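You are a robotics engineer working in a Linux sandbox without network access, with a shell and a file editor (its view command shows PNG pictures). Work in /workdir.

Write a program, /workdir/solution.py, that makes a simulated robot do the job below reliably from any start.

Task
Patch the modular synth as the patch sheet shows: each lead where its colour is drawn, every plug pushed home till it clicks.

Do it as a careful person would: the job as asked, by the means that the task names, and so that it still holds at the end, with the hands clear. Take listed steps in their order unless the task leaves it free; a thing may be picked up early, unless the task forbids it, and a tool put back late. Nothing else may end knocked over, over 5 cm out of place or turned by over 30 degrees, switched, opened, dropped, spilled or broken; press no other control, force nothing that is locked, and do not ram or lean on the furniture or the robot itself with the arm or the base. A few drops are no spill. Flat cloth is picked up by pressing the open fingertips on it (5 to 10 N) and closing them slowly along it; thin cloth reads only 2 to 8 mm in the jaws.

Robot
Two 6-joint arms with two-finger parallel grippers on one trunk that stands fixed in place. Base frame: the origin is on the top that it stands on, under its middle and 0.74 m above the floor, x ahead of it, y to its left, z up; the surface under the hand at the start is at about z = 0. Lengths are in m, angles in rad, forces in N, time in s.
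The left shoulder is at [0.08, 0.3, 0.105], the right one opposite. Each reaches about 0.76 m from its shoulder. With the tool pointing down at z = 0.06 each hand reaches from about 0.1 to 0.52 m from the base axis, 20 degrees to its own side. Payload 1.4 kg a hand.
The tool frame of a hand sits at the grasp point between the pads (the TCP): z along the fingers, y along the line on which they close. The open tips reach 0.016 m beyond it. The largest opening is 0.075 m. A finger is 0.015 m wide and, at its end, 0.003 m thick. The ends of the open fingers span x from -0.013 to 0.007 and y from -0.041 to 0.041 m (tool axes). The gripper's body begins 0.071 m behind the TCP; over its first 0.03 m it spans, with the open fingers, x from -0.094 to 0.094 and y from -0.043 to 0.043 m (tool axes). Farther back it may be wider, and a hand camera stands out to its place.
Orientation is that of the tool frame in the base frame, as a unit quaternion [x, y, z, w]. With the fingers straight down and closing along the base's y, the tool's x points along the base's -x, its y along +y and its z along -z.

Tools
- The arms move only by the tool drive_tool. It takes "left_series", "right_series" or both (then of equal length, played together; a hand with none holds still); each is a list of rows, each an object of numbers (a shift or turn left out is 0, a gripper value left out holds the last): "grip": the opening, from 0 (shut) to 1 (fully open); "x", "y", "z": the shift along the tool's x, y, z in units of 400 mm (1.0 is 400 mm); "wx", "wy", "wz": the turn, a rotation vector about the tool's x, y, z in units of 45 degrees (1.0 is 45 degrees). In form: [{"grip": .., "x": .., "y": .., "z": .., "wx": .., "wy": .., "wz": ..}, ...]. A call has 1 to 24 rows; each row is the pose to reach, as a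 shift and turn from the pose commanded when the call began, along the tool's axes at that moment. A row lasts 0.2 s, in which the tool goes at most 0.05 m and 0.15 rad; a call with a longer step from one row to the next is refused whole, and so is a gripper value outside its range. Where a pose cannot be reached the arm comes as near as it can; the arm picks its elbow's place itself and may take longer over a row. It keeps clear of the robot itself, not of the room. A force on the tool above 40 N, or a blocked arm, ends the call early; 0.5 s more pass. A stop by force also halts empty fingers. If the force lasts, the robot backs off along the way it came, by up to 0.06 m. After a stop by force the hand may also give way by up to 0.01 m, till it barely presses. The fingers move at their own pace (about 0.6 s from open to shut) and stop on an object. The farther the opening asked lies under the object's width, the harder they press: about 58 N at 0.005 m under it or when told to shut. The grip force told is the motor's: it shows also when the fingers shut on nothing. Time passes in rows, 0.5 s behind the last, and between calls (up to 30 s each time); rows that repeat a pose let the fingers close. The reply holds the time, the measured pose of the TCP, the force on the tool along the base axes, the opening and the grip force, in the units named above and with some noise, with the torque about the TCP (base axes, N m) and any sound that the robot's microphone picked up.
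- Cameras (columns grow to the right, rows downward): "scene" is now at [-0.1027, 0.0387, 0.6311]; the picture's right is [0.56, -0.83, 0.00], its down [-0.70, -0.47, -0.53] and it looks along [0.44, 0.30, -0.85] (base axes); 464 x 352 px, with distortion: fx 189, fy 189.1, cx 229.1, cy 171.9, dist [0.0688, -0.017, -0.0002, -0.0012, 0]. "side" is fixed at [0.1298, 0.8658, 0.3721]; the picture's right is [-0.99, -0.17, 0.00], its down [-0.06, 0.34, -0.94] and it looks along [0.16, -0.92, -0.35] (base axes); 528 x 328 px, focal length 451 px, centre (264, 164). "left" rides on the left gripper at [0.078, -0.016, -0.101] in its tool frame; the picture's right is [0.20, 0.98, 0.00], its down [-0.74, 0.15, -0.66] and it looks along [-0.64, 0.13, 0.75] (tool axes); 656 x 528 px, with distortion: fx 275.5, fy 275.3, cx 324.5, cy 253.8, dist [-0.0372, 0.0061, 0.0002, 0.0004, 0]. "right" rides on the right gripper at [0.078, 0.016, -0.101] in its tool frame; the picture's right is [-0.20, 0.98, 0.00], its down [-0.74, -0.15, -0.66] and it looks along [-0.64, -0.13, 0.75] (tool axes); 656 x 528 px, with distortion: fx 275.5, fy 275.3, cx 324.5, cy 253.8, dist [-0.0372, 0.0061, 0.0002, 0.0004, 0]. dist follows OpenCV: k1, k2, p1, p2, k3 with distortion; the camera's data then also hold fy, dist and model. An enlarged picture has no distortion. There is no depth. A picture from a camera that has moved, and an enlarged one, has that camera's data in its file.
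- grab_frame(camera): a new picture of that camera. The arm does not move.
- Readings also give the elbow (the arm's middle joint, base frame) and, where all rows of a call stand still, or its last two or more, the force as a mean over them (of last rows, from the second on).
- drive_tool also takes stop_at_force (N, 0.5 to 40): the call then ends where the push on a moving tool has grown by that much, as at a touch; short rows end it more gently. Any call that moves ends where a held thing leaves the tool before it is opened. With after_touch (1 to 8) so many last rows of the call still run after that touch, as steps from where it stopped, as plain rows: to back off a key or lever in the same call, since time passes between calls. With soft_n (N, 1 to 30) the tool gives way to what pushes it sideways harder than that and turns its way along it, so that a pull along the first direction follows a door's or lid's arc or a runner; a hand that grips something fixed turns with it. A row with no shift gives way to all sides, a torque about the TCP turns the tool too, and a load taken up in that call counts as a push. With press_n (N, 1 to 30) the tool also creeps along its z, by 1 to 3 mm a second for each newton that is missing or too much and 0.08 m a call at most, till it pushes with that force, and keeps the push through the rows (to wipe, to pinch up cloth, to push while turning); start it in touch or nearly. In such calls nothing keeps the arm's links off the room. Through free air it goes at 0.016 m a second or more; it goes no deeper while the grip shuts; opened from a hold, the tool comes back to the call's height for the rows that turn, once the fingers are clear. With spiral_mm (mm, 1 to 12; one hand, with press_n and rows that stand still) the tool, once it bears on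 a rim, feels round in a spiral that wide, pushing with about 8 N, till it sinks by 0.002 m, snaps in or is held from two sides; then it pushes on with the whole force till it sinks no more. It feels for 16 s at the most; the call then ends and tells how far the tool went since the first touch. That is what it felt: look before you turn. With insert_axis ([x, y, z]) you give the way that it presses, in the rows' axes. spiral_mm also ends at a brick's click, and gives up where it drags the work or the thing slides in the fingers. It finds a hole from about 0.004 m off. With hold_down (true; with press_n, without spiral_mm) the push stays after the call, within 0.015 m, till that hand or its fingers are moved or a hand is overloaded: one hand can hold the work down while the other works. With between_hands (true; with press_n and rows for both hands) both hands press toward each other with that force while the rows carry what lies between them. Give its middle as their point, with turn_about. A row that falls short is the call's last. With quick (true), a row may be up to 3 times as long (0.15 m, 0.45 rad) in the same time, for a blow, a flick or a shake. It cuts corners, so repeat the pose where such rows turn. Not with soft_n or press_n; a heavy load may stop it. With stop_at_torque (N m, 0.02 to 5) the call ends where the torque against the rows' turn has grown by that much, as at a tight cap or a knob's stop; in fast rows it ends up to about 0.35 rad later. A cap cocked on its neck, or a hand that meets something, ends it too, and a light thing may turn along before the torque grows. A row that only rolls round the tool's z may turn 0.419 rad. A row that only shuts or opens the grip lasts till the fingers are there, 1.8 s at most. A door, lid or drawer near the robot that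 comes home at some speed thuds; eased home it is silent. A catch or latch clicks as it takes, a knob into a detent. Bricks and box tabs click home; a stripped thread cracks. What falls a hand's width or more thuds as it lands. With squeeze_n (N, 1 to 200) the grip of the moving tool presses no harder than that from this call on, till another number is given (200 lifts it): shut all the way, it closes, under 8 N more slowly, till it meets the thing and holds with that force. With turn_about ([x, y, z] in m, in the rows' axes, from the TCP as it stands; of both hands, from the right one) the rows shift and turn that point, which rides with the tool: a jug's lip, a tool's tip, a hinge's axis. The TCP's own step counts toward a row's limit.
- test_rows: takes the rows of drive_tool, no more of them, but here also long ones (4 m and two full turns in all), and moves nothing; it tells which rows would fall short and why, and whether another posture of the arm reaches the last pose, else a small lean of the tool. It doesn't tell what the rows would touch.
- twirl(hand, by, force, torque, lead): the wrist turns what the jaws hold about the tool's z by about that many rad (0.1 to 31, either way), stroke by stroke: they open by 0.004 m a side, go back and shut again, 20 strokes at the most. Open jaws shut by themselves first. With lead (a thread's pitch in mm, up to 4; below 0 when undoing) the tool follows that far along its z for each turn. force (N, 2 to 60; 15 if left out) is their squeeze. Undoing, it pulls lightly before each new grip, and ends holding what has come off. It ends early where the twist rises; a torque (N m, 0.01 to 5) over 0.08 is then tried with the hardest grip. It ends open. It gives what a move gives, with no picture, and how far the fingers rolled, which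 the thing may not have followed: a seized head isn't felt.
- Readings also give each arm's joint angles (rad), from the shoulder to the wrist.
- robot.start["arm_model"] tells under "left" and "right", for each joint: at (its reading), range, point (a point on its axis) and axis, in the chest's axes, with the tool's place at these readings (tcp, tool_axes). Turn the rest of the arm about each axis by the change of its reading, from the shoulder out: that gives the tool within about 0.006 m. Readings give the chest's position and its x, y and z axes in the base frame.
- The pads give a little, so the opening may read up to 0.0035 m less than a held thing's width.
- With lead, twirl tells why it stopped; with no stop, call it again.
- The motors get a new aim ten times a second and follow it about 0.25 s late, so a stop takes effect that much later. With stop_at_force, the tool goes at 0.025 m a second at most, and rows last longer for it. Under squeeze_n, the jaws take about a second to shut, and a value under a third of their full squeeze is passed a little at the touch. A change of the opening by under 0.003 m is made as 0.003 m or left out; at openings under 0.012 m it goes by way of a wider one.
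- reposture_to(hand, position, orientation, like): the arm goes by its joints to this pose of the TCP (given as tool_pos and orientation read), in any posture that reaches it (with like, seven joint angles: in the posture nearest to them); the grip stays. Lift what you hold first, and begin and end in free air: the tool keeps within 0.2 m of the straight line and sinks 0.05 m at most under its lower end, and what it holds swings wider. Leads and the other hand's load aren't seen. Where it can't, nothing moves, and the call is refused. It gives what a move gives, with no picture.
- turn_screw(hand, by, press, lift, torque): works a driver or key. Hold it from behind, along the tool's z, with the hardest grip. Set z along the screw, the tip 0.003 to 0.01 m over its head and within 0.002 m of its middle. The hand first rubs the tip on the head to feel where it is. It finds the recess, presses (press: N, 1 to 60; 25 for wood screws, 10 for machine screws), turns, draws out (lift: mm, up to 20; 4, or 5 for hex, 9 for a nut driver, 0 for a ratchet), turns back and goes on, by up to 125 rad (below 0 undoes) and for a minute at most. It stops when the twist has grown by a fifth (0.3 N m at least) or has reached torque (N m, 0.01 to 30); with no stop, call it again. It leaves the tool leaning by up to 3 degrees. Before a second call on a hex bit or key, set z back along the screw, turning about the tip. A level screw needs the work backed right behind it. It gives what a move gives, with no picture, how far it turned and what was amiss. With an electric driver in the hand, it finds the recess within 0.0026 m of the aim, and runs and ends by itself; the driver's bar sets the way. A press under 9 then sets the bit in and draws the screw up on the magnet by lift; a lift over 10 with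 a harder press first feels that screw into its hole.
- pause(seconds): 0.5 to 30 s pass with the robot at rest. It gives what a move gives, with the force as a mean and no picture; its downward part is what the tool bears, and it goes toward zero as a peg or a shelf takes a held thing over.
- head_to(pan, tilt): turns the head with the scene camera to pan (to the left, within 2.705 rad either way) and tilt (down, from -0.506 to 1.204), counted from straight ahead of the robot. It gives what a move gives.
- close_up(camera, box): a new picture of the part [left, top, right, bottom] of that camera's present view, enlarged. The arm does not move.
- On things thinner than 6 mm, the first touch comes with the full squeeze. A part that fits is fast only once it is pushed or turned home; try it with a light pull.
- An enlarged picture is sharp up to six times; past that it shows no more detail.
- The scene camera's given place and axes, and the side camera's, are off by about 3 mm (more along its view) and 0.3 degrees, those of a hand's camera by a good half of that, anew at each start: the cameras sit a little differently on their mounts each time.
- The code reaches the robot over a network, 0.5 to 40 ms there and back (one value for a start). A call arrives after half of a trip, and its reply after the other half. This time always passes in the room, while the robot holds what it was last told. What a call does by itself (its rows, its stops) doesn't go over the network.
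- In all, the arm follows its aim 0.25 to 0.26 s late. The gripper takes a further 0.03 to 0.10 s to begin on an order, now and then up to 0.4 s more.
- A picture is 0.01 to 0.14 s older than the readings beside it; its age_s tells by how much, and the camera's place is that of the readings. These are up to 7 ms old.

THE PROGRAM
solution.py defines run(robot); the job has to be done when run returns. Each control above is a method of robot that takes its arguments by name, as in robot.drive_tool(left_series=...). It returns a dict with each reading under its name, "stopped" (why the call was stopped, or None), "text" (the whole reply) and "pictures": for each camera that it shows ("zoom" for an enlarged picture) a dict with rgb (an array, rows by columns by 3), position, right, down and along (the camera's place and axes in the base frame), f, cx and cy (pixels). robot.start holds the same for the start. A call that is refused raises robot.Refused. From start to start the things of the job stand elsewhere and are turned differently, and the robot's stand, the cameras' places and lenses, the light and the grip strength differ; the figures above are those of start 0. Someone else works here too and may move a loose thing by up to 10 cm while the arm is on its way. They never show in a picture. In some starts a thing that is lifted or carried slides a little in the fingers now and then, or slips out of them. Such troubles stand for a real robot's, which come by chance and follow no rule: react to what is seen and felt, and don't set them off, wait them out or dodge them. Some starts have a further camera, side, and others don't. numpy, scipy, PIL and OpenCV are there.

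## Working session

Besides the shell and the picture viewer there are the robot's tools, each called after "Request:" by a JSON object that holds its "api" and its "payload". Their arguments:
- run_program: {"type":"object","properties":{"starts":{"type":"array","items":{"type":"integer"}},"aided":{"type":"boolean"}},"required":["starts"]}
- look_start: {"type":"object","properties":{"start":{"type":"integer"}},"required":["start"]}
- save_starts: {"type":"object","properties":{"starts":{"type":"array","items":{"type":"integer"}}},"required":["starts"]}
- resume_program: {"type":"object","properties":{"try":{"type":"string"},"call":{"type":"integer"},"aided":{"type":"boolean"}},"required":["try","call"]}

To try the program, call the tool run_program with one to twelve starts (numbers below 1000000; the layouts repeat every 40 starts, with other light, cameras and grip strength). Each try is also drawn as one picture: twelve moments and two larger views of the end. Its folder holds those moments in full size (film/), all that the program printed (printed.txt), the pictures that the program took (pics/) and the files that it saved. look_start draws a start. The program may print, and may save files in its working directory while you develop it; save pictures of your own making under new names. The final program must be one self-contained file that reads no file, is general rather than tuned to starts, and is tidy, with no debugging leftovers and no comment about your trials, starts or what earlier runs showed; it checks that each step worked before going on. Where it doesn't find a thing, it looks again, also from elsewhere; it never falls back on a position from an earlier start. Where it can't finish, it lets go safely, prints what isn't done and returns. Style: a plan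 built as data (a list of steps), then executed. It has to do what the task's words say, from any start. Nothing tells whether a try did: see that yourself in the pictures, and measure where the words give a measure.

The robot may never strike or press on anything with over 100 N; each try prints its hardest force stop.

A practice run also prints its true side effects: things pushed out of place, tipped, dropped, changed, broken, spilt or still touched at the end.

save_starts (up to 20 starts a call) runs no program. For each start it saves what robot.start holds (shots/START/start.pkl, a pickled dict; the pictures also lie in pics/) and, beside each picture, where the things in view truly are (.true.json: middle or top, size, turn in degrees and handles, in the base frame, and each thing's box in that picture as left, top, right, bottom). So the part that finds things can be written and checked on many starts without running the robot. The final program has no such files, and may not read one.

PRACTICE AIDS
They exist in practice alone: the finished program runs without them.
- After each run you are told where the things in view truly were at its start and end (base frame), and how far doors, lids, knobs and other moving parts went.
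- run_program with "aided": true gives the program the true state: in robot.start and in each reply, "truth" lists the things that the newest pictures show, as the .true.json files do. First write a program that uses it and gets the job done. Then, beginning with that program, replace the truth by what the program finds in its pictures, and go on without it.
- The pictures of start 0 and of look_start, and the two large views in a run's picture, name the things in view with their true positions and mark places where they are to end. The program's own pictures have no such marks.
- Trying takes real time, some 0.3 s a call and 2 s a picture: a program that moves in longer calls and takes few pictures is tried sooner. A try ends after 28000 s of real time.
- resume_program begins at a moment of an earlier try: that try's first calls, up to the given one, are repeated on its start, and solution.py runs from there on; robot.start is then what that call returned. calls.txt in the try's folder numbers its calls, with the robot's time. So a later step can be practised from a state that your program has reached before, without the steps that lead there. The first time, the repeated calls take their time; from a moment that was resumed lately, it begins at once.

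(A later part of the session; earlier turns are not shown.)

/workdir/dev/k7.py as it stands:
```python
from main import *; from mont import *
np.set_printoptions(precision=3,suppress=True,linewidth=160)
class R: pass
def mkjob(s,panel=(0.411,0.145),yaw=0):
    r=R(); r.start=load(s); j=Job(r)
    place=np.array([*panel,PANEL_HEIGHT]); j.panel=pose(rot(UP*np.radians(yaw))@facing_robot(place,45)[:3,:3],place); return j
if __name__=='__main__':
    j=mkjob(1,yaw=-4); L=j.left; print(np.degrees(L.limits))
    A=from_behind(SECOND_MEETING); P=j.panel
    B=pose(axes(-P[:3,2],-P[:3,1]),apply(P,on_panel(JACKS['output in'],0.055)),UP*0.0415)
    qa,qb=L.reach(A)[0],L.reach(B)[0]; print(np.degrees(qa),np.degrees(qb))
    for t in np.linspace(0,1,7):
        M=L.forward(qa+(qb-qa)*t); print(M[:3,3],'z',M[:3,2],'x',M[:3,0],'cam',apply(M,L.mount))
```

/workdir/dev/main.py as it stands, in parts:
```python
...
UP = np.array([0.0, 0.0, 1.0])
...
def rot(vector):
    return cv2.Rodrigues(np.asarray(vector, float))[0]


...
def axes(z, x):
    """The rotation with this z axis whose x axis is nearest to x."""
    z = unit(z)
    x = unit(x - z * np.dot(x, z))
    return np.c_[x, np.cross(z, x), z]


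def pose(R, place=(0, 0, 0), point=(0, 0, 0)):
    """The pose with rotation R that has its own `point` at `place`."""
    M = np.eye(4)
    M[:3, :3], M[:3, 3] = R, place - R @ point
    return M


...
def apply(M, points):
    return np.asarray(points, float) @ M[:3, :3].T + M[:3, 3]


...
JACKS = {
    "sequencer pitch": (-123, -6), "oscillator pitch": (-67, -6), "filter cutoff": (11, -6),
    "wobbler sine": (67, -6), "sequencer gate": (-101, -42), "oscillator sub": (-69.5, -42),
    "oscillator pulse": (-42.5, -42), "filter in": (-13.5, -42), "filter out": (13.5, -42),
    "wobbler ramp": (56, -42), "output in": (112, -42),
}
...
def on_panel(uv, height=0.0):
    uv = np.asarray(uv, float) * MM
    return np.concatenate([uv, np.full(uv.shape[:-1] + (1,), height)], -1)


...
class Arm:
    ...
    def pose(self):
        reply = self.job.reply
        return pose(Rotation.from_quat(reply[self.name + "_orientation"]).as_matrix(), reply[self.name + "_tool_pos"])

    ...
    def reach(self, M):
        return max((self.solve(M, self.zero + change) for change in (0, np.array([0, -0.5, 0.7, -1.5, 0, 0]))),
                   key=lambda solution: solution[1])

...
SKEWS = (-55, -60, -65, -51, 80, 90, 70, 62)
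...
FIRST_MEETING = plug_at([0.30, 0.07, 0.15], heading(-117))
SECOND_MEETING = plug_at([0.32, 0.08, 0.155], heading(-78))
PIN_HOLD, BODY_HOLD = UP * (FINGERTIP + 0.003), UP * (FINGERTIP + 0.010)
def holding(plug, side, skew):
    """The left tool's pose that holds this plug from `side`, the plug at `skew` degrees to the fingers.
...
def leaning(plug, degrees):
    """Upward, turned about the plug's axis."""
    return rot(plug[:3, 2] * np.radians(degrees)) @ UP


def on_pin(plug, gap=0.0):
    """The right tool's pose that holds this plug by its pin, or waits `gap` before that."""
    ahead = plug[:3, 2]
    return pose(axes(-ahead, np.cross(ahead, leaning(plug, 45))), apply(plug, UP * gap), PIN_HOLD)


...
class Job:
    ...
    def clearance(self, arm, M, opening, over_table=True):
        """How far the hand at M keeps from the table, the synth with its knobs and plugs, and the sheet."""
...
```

View /workdir/dev/v/a.png

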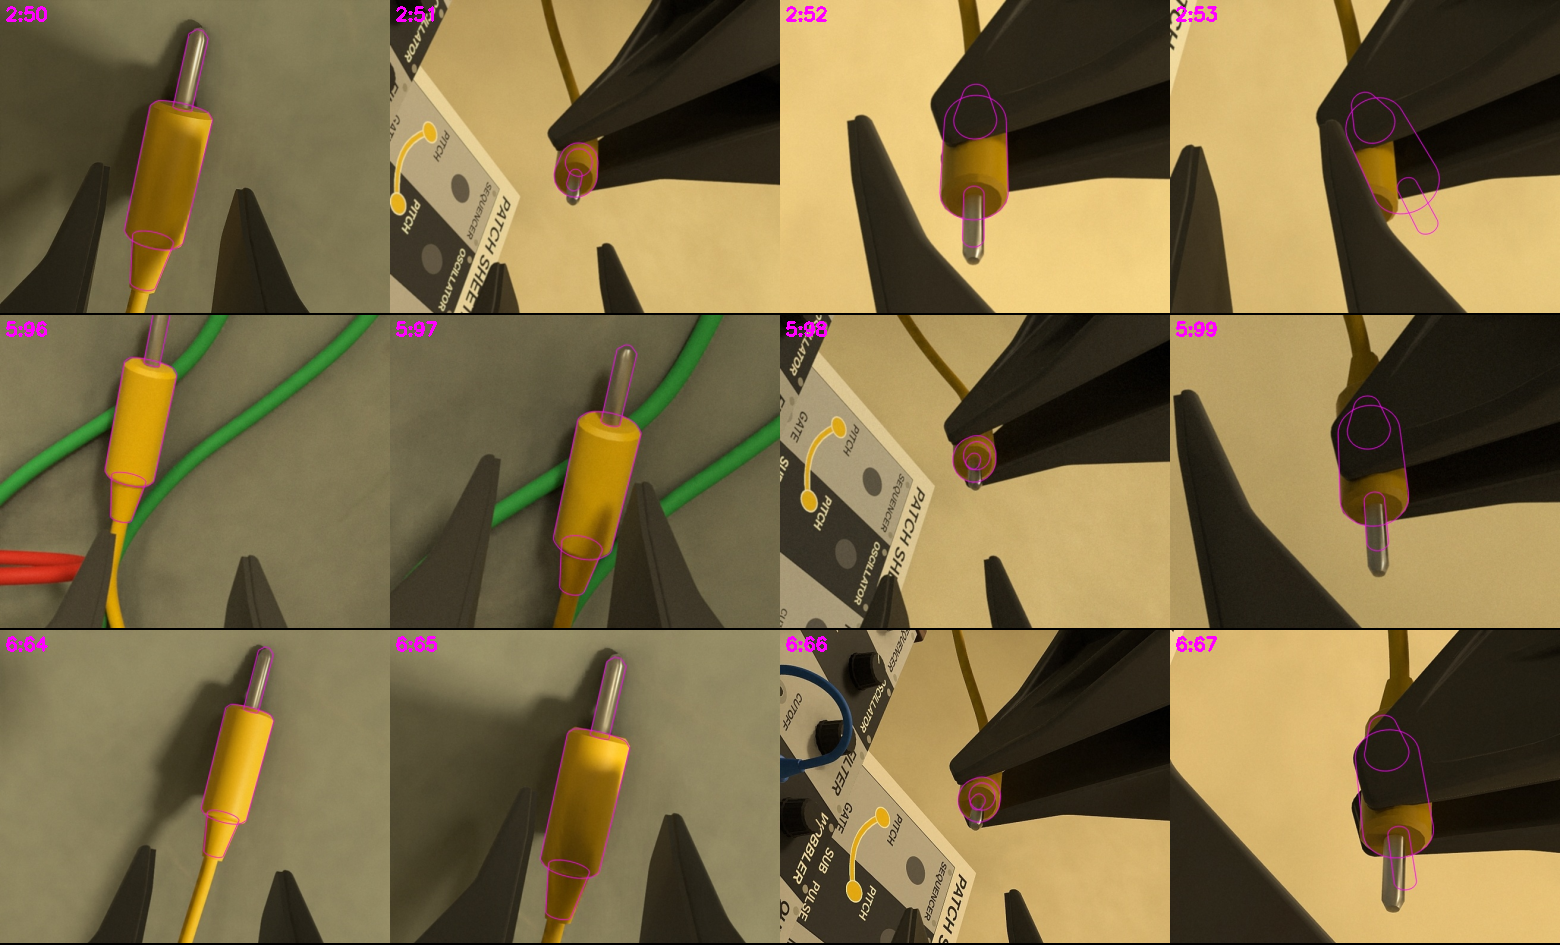

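```bash
cd /workdir/dev; cat > k8.py <<'E'
from k7 import *
order=['filter out','filter cutoff','wobbler sine','output in','oscillator pulse','filter in','sequencer pitch','oscillator pitch']
rolls=(0,-15,-30,-45,-60,-75,-90)
for panel,yaw in (((0.417,0.09),-7),((0.417,0.09),7),((0.435,0.16),0),((0.45,0.23),7),((0.417,0.23),-7)):
    j=mkjob(1,panel,yaw); L=j.left; P=j.panel; print(panel,yaw)
    for jack in order:
        row=[]
        for roll in rolls:
            R=axes(-P[:3,2],-P[:3,1])@rot(UP*np.radians(roll))
            Ms=[pose(R,apply(P,on_panel(JACKS[jack],h)),BODY_HOLD) for h in (0,0.069)]
            keep=dict(j.plugged)
            row.append('%3d/%3d'%(1000*j.clearance(L,Ms[0],0.012),np.degrees(min(L.reach(M)[1] for M in Ms))))
        j.plugged[jack]='x'
        if panel[1]==0.16 or jack in ('output in','wobbler sine','sequencer pitch'): print('  %-18s'%jack,*row)
j.plugged={}
for roll in (-45,-60,-75):
    pl=SECOND_MEETING; up=leaning(pl,roll)
    for gap in (0,0.045):
        M=pose(axes(pl[:3,2],-up),apply(pl,UP*-0.6*gap)+up*gap,BODY_HOLD); print(roll,gap,np.degrees(L.reach(M)[0]).round(),j.clearance(L,M,0.03),apply(M,L.mount))
for pl in (FIRST_MEETING,SECOND_MEETING):
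  for gap in (0,0.05): q,m=j.right.reach(on_pin(pl,gap)); print('right',np.degrees(q).round(),np.degrees(m).round())
for sk in SKEWS:
    q,m=L.reach(holding(FIRST_MEETING,leaning(FIRST_MEETING,45),sk)); print(sk,np.degrees(q).round(),np.degrees(m).round())
E
python3 k8.py
```

```text
(0.417, 0.09) -7
  wobbler sine         6/ 50   6/ 51   6/ 53   6/ 39   2/ 24  -2/  8   3/ -7
  output in            6/ 50   6/ 52   0/ 44   1/ 29   0/ 14   0/  0   6/-17
  sequencer pitch      6/ 45   6/ 44   6/ 43   6/ 41   6/ 39   6/ 36   6/ 28
(0.417, 0.09) 7
  wobbler sine         6/ 38   6/ 39   6/ 36   6/ 21   2/  5  -2/-10   3/-26
  output in            6/ 36   6/ 38   0/ 28   1/ 12   0/ -2   0/-18   6/-35
  sequencer pitch      6/ 43   6/ 41   6/ 39   6/ 37   6/ 34   6/ 20   6/  4
(0.435, 0.16) 0
  filter out           6/ 44   6/ 43   6/ 40   6/ 38   6/ 32   6/ 17   6/  2
  filter cutoff        6/ 53   6/ 51   6/ 49   6/ 46   6/ 36   6/ 21   6/  5
  wobbler sine         6/ 52   6/ 53   6/ 54   6/ 41   2/ 27  -2/ 11   3/ -3
  output in            6/ 52   6/ 53   0/ 46   1/ 32   0/ 17   0/  1   6/-14
  oscillator pulse     6/ 38   6/ 37   6/ 35   6/ 33   6/ 30   6/ 28   6/ 14
  filter in           -2/ 41   2/ 40   3/ 38  -2/ 35  -7/ 32  -7/ 23  -2/  7
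  sequencer pitch      6/ 43   6/ 43   6/ 42   6/ 40   6/ 38   6/ 35   6/ 32
  oscillator pitch     6/ 45   6/ 44   6/ 43   6/ 41   2/ 38  -2/ 35   3/ 21
(0.45, 0.23) 7
  wobbler sine         6/ 53   6/ 54   6/ 53   6/ 45   2/ 31  -2/ 15   3/  0
  output in            6/ 54   6/ 55   0/ 50   1/ 35   0/ 20   0/  5   6/-10
  sequencer pitch      6/ 44   6/ 44   6/ 43   6/ 41   6/ 39   6/ 37   6/ 34
(0.417, 0.23) -7
  wobbler sine         6/ 45   6/ 44   6/ 42   6/ 39   2/ 37  -2/ 31   3/ 16
  output in            6/ 41   6/ 39   0/ 37   1/ 34   0/ 31   0/ 19   6/  3
  sequencer pitch      6/ 45   6/ 46   6/ 46   6/ 45   6/ 43   6/ 41   6/ 39
-45 0 [  6.  -4. 154. -60.  18.  45.] 0.06885140952576349 [0.229 0.192 0.111]
-45 0.045 [ -2.  -4. 145. -50.  10.  45.] 0.0759859941801789 [0.254 0.225 0.143]
-60 0 [  5.   0. 153. -63.  17.  60.] 0.05125192630078407 [0.22 0.19 0.13]
-60 0.045 [ -2.   2. 144. -56.  10.  60.] 0.05898375153663783 [0.252 0.224 0.153]
-75 0 [  5.   4. 153. -67.  17.  75.] 0.036358840913549316 [0.216 0.189 0.15 ]
-75 0.045 [ -3.   8. 144. -62.   9.  75.] 0.028966488851178425 [0.253 0.224 0.162]
right [ 46.   0. 152. -62.  73.  45.] 23.0
right [ 42. -11. 162. -60.  69.  45.] 13.0
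right [ 32.  22. 122. -54.  20.  45.] 18.0
right [ 24.  20. 125. -55.  12.  45.] 10.0
-55 [ 31. -29. 136.  27.  58. -87.] 31.0
-60 [ 35. -30. 136.  26.  66. -83.] 35.0
-65 [ 40. -30. 135.  26.  75. -80.] 38.0
-51 [ 27. -28. 136.  27.  51. -90.] 28.0
80 [ 29. -28. 136.  27.  81.  91.] 27.0
90 [ 38. -29. 134.  30.  97.  98.] 20.0
70 [ 21. -24. 136.  25.  66.  85.] 33.0
62 [ 16. -20. 135.  24.  55.  81.] 37.0
```

```bash
cd /workdir/dev; cat st1.py | head -40; python3 st1.py 026 | cut -c1-200 | head -70
```

```text
import re,sys,glob,numpy as np
for f in sorted(sum([glob.glob(f'/workdir/runs/{r}*/trace.txt') for r in sys.argv[1:]],[])):
    L=open(f).read().split('\n'); tips=[]; out=[]; miss=[]
    def tip(l): return np.array([float(x) for x in re.search(r'tip \[(.*?)\]',l).group(1).split()])
    idx=[i for i,l in enumerate(L) if 'in hand' in l]
    for i,l in enumerate(L):
        if ' press ' in l or ' spiral ' in l:
            b=[j for j in idx if j<i][-1]; a=[j for j in idx if j>i]
            if not a: continue
            tb,ta=tip(L[b]),tip(L[a[0]])
            if ta[2]<-10: out.append(f"{ta[1]:.1f},{ta[2]:.1f}|{tb[0]-ta[0]:.1f},{tb[1]-ta[1]:.1f},{tb[2]-ta[2]-14:.1f}")
            else: miss.append(f"{tb[0]:.1f},{tb[1]:.1f},{tb[2]:.1f}>{ta[0]:.1f},{ta[1]:.1f}")
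    print(f.split('/')[-2],'\n  HIT seated v,h | true offset before press:','  '.join(out),'\n  MISS','  '.join(miss))
026_start1 
  HIT seated v,h | true offset before press: 0.8,-15.5|-0.4,0.2,-2.7 
  MISS 
026_start2 
  HIT seated v,h | true offset before press: 0.9,-15.8|-0.4,0.0,-1.7  1.0,-16.2|-0.3,0.2,-2.1  0.3,-14.5|-1.3,-1.5,-0.2  -0.3,-13.8|0.2,-0.4,-3.9 
  MISS -1.2,2.3,0.3>-1.1,2.4
026_start3 
  HIT seated v,h | true offset before press: 1.4,-16.5|-0.3,0.4,-2.8  1.9,-16.2|0.0,-0.1,-2.5  0.9,-16.1|-0.6,0.6,-2.3  0.9,-11.7|0.6,-1.9,-4.4  1.2,-12.7|-0.4,-0.2,-5.9  1.3,-12.4|-0.1,-0.3,-6.0  1.2
  MISS -0.7,-1.2,-2.4>-0.6,-1.5  1.4,-0.2,-2.1>1.4,-0.1  -0.7,-2.3,-1.9>-0.6,-2.4  -1.0,-2.4,-1.8>-1.1,-2.4  -2.1,-1.0,-2.2>-1.8,-0.9
026_start4 
  HIT seated v,h | true offset before press: 0.9,-16.0|-0.4,0.2,-2.3  1.4,-16.2|-0.5,0.2,-2.5  0.8,-15.2|-0.3,0.1,-2.3  1.7,-15.5|0.2,-0.2,-2.0  0.7,-11.0|-0.1,0.2,-7.4  0.8,-11.5|-0.1,0.2,-7.4 
  MISS 1.6,-0.7,-1.4>1.6,-0.7
026_start5 
  HIT seated v,h | true offset before press: 1.7,-16.3|-0.4,-2.1,-0.3  0.3,-17.2|0.0,0.0,-2.2 
  MISS 0.2,-3.4,-2.5>-0.2,-3.9  -1.3,-0.6,-2.7>-1.2,-0.7  -1.3,-2.9,-2.7>-1.3,-3.0  -1.7,-0.6,-2.7>-1.8,-1.0  -1.2,-1.8,-2.3>-1.3,-1.6  -0.7,-0.6,-2.4>-0.7,-0.7  -1.1,-0.8,-2.4>-0.9,-0.6  -1.5,-2.4,-3
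026_start6 
  HIT seated v,h | true offset before press: 2.0,-17.3|-0.1,-0.8,-0.9  1.1,-15.8|-0.3,0.3,-2.9  1.1,-16.0|-0.6,0.2,-3.1  1.2,-16.3|-0.1,-0.1,-2.4  1.0,-11.7|-0.1,0.0,-7.4  1.4,-15.3|-0.6,0.3,-2.8 
  MISS 
```

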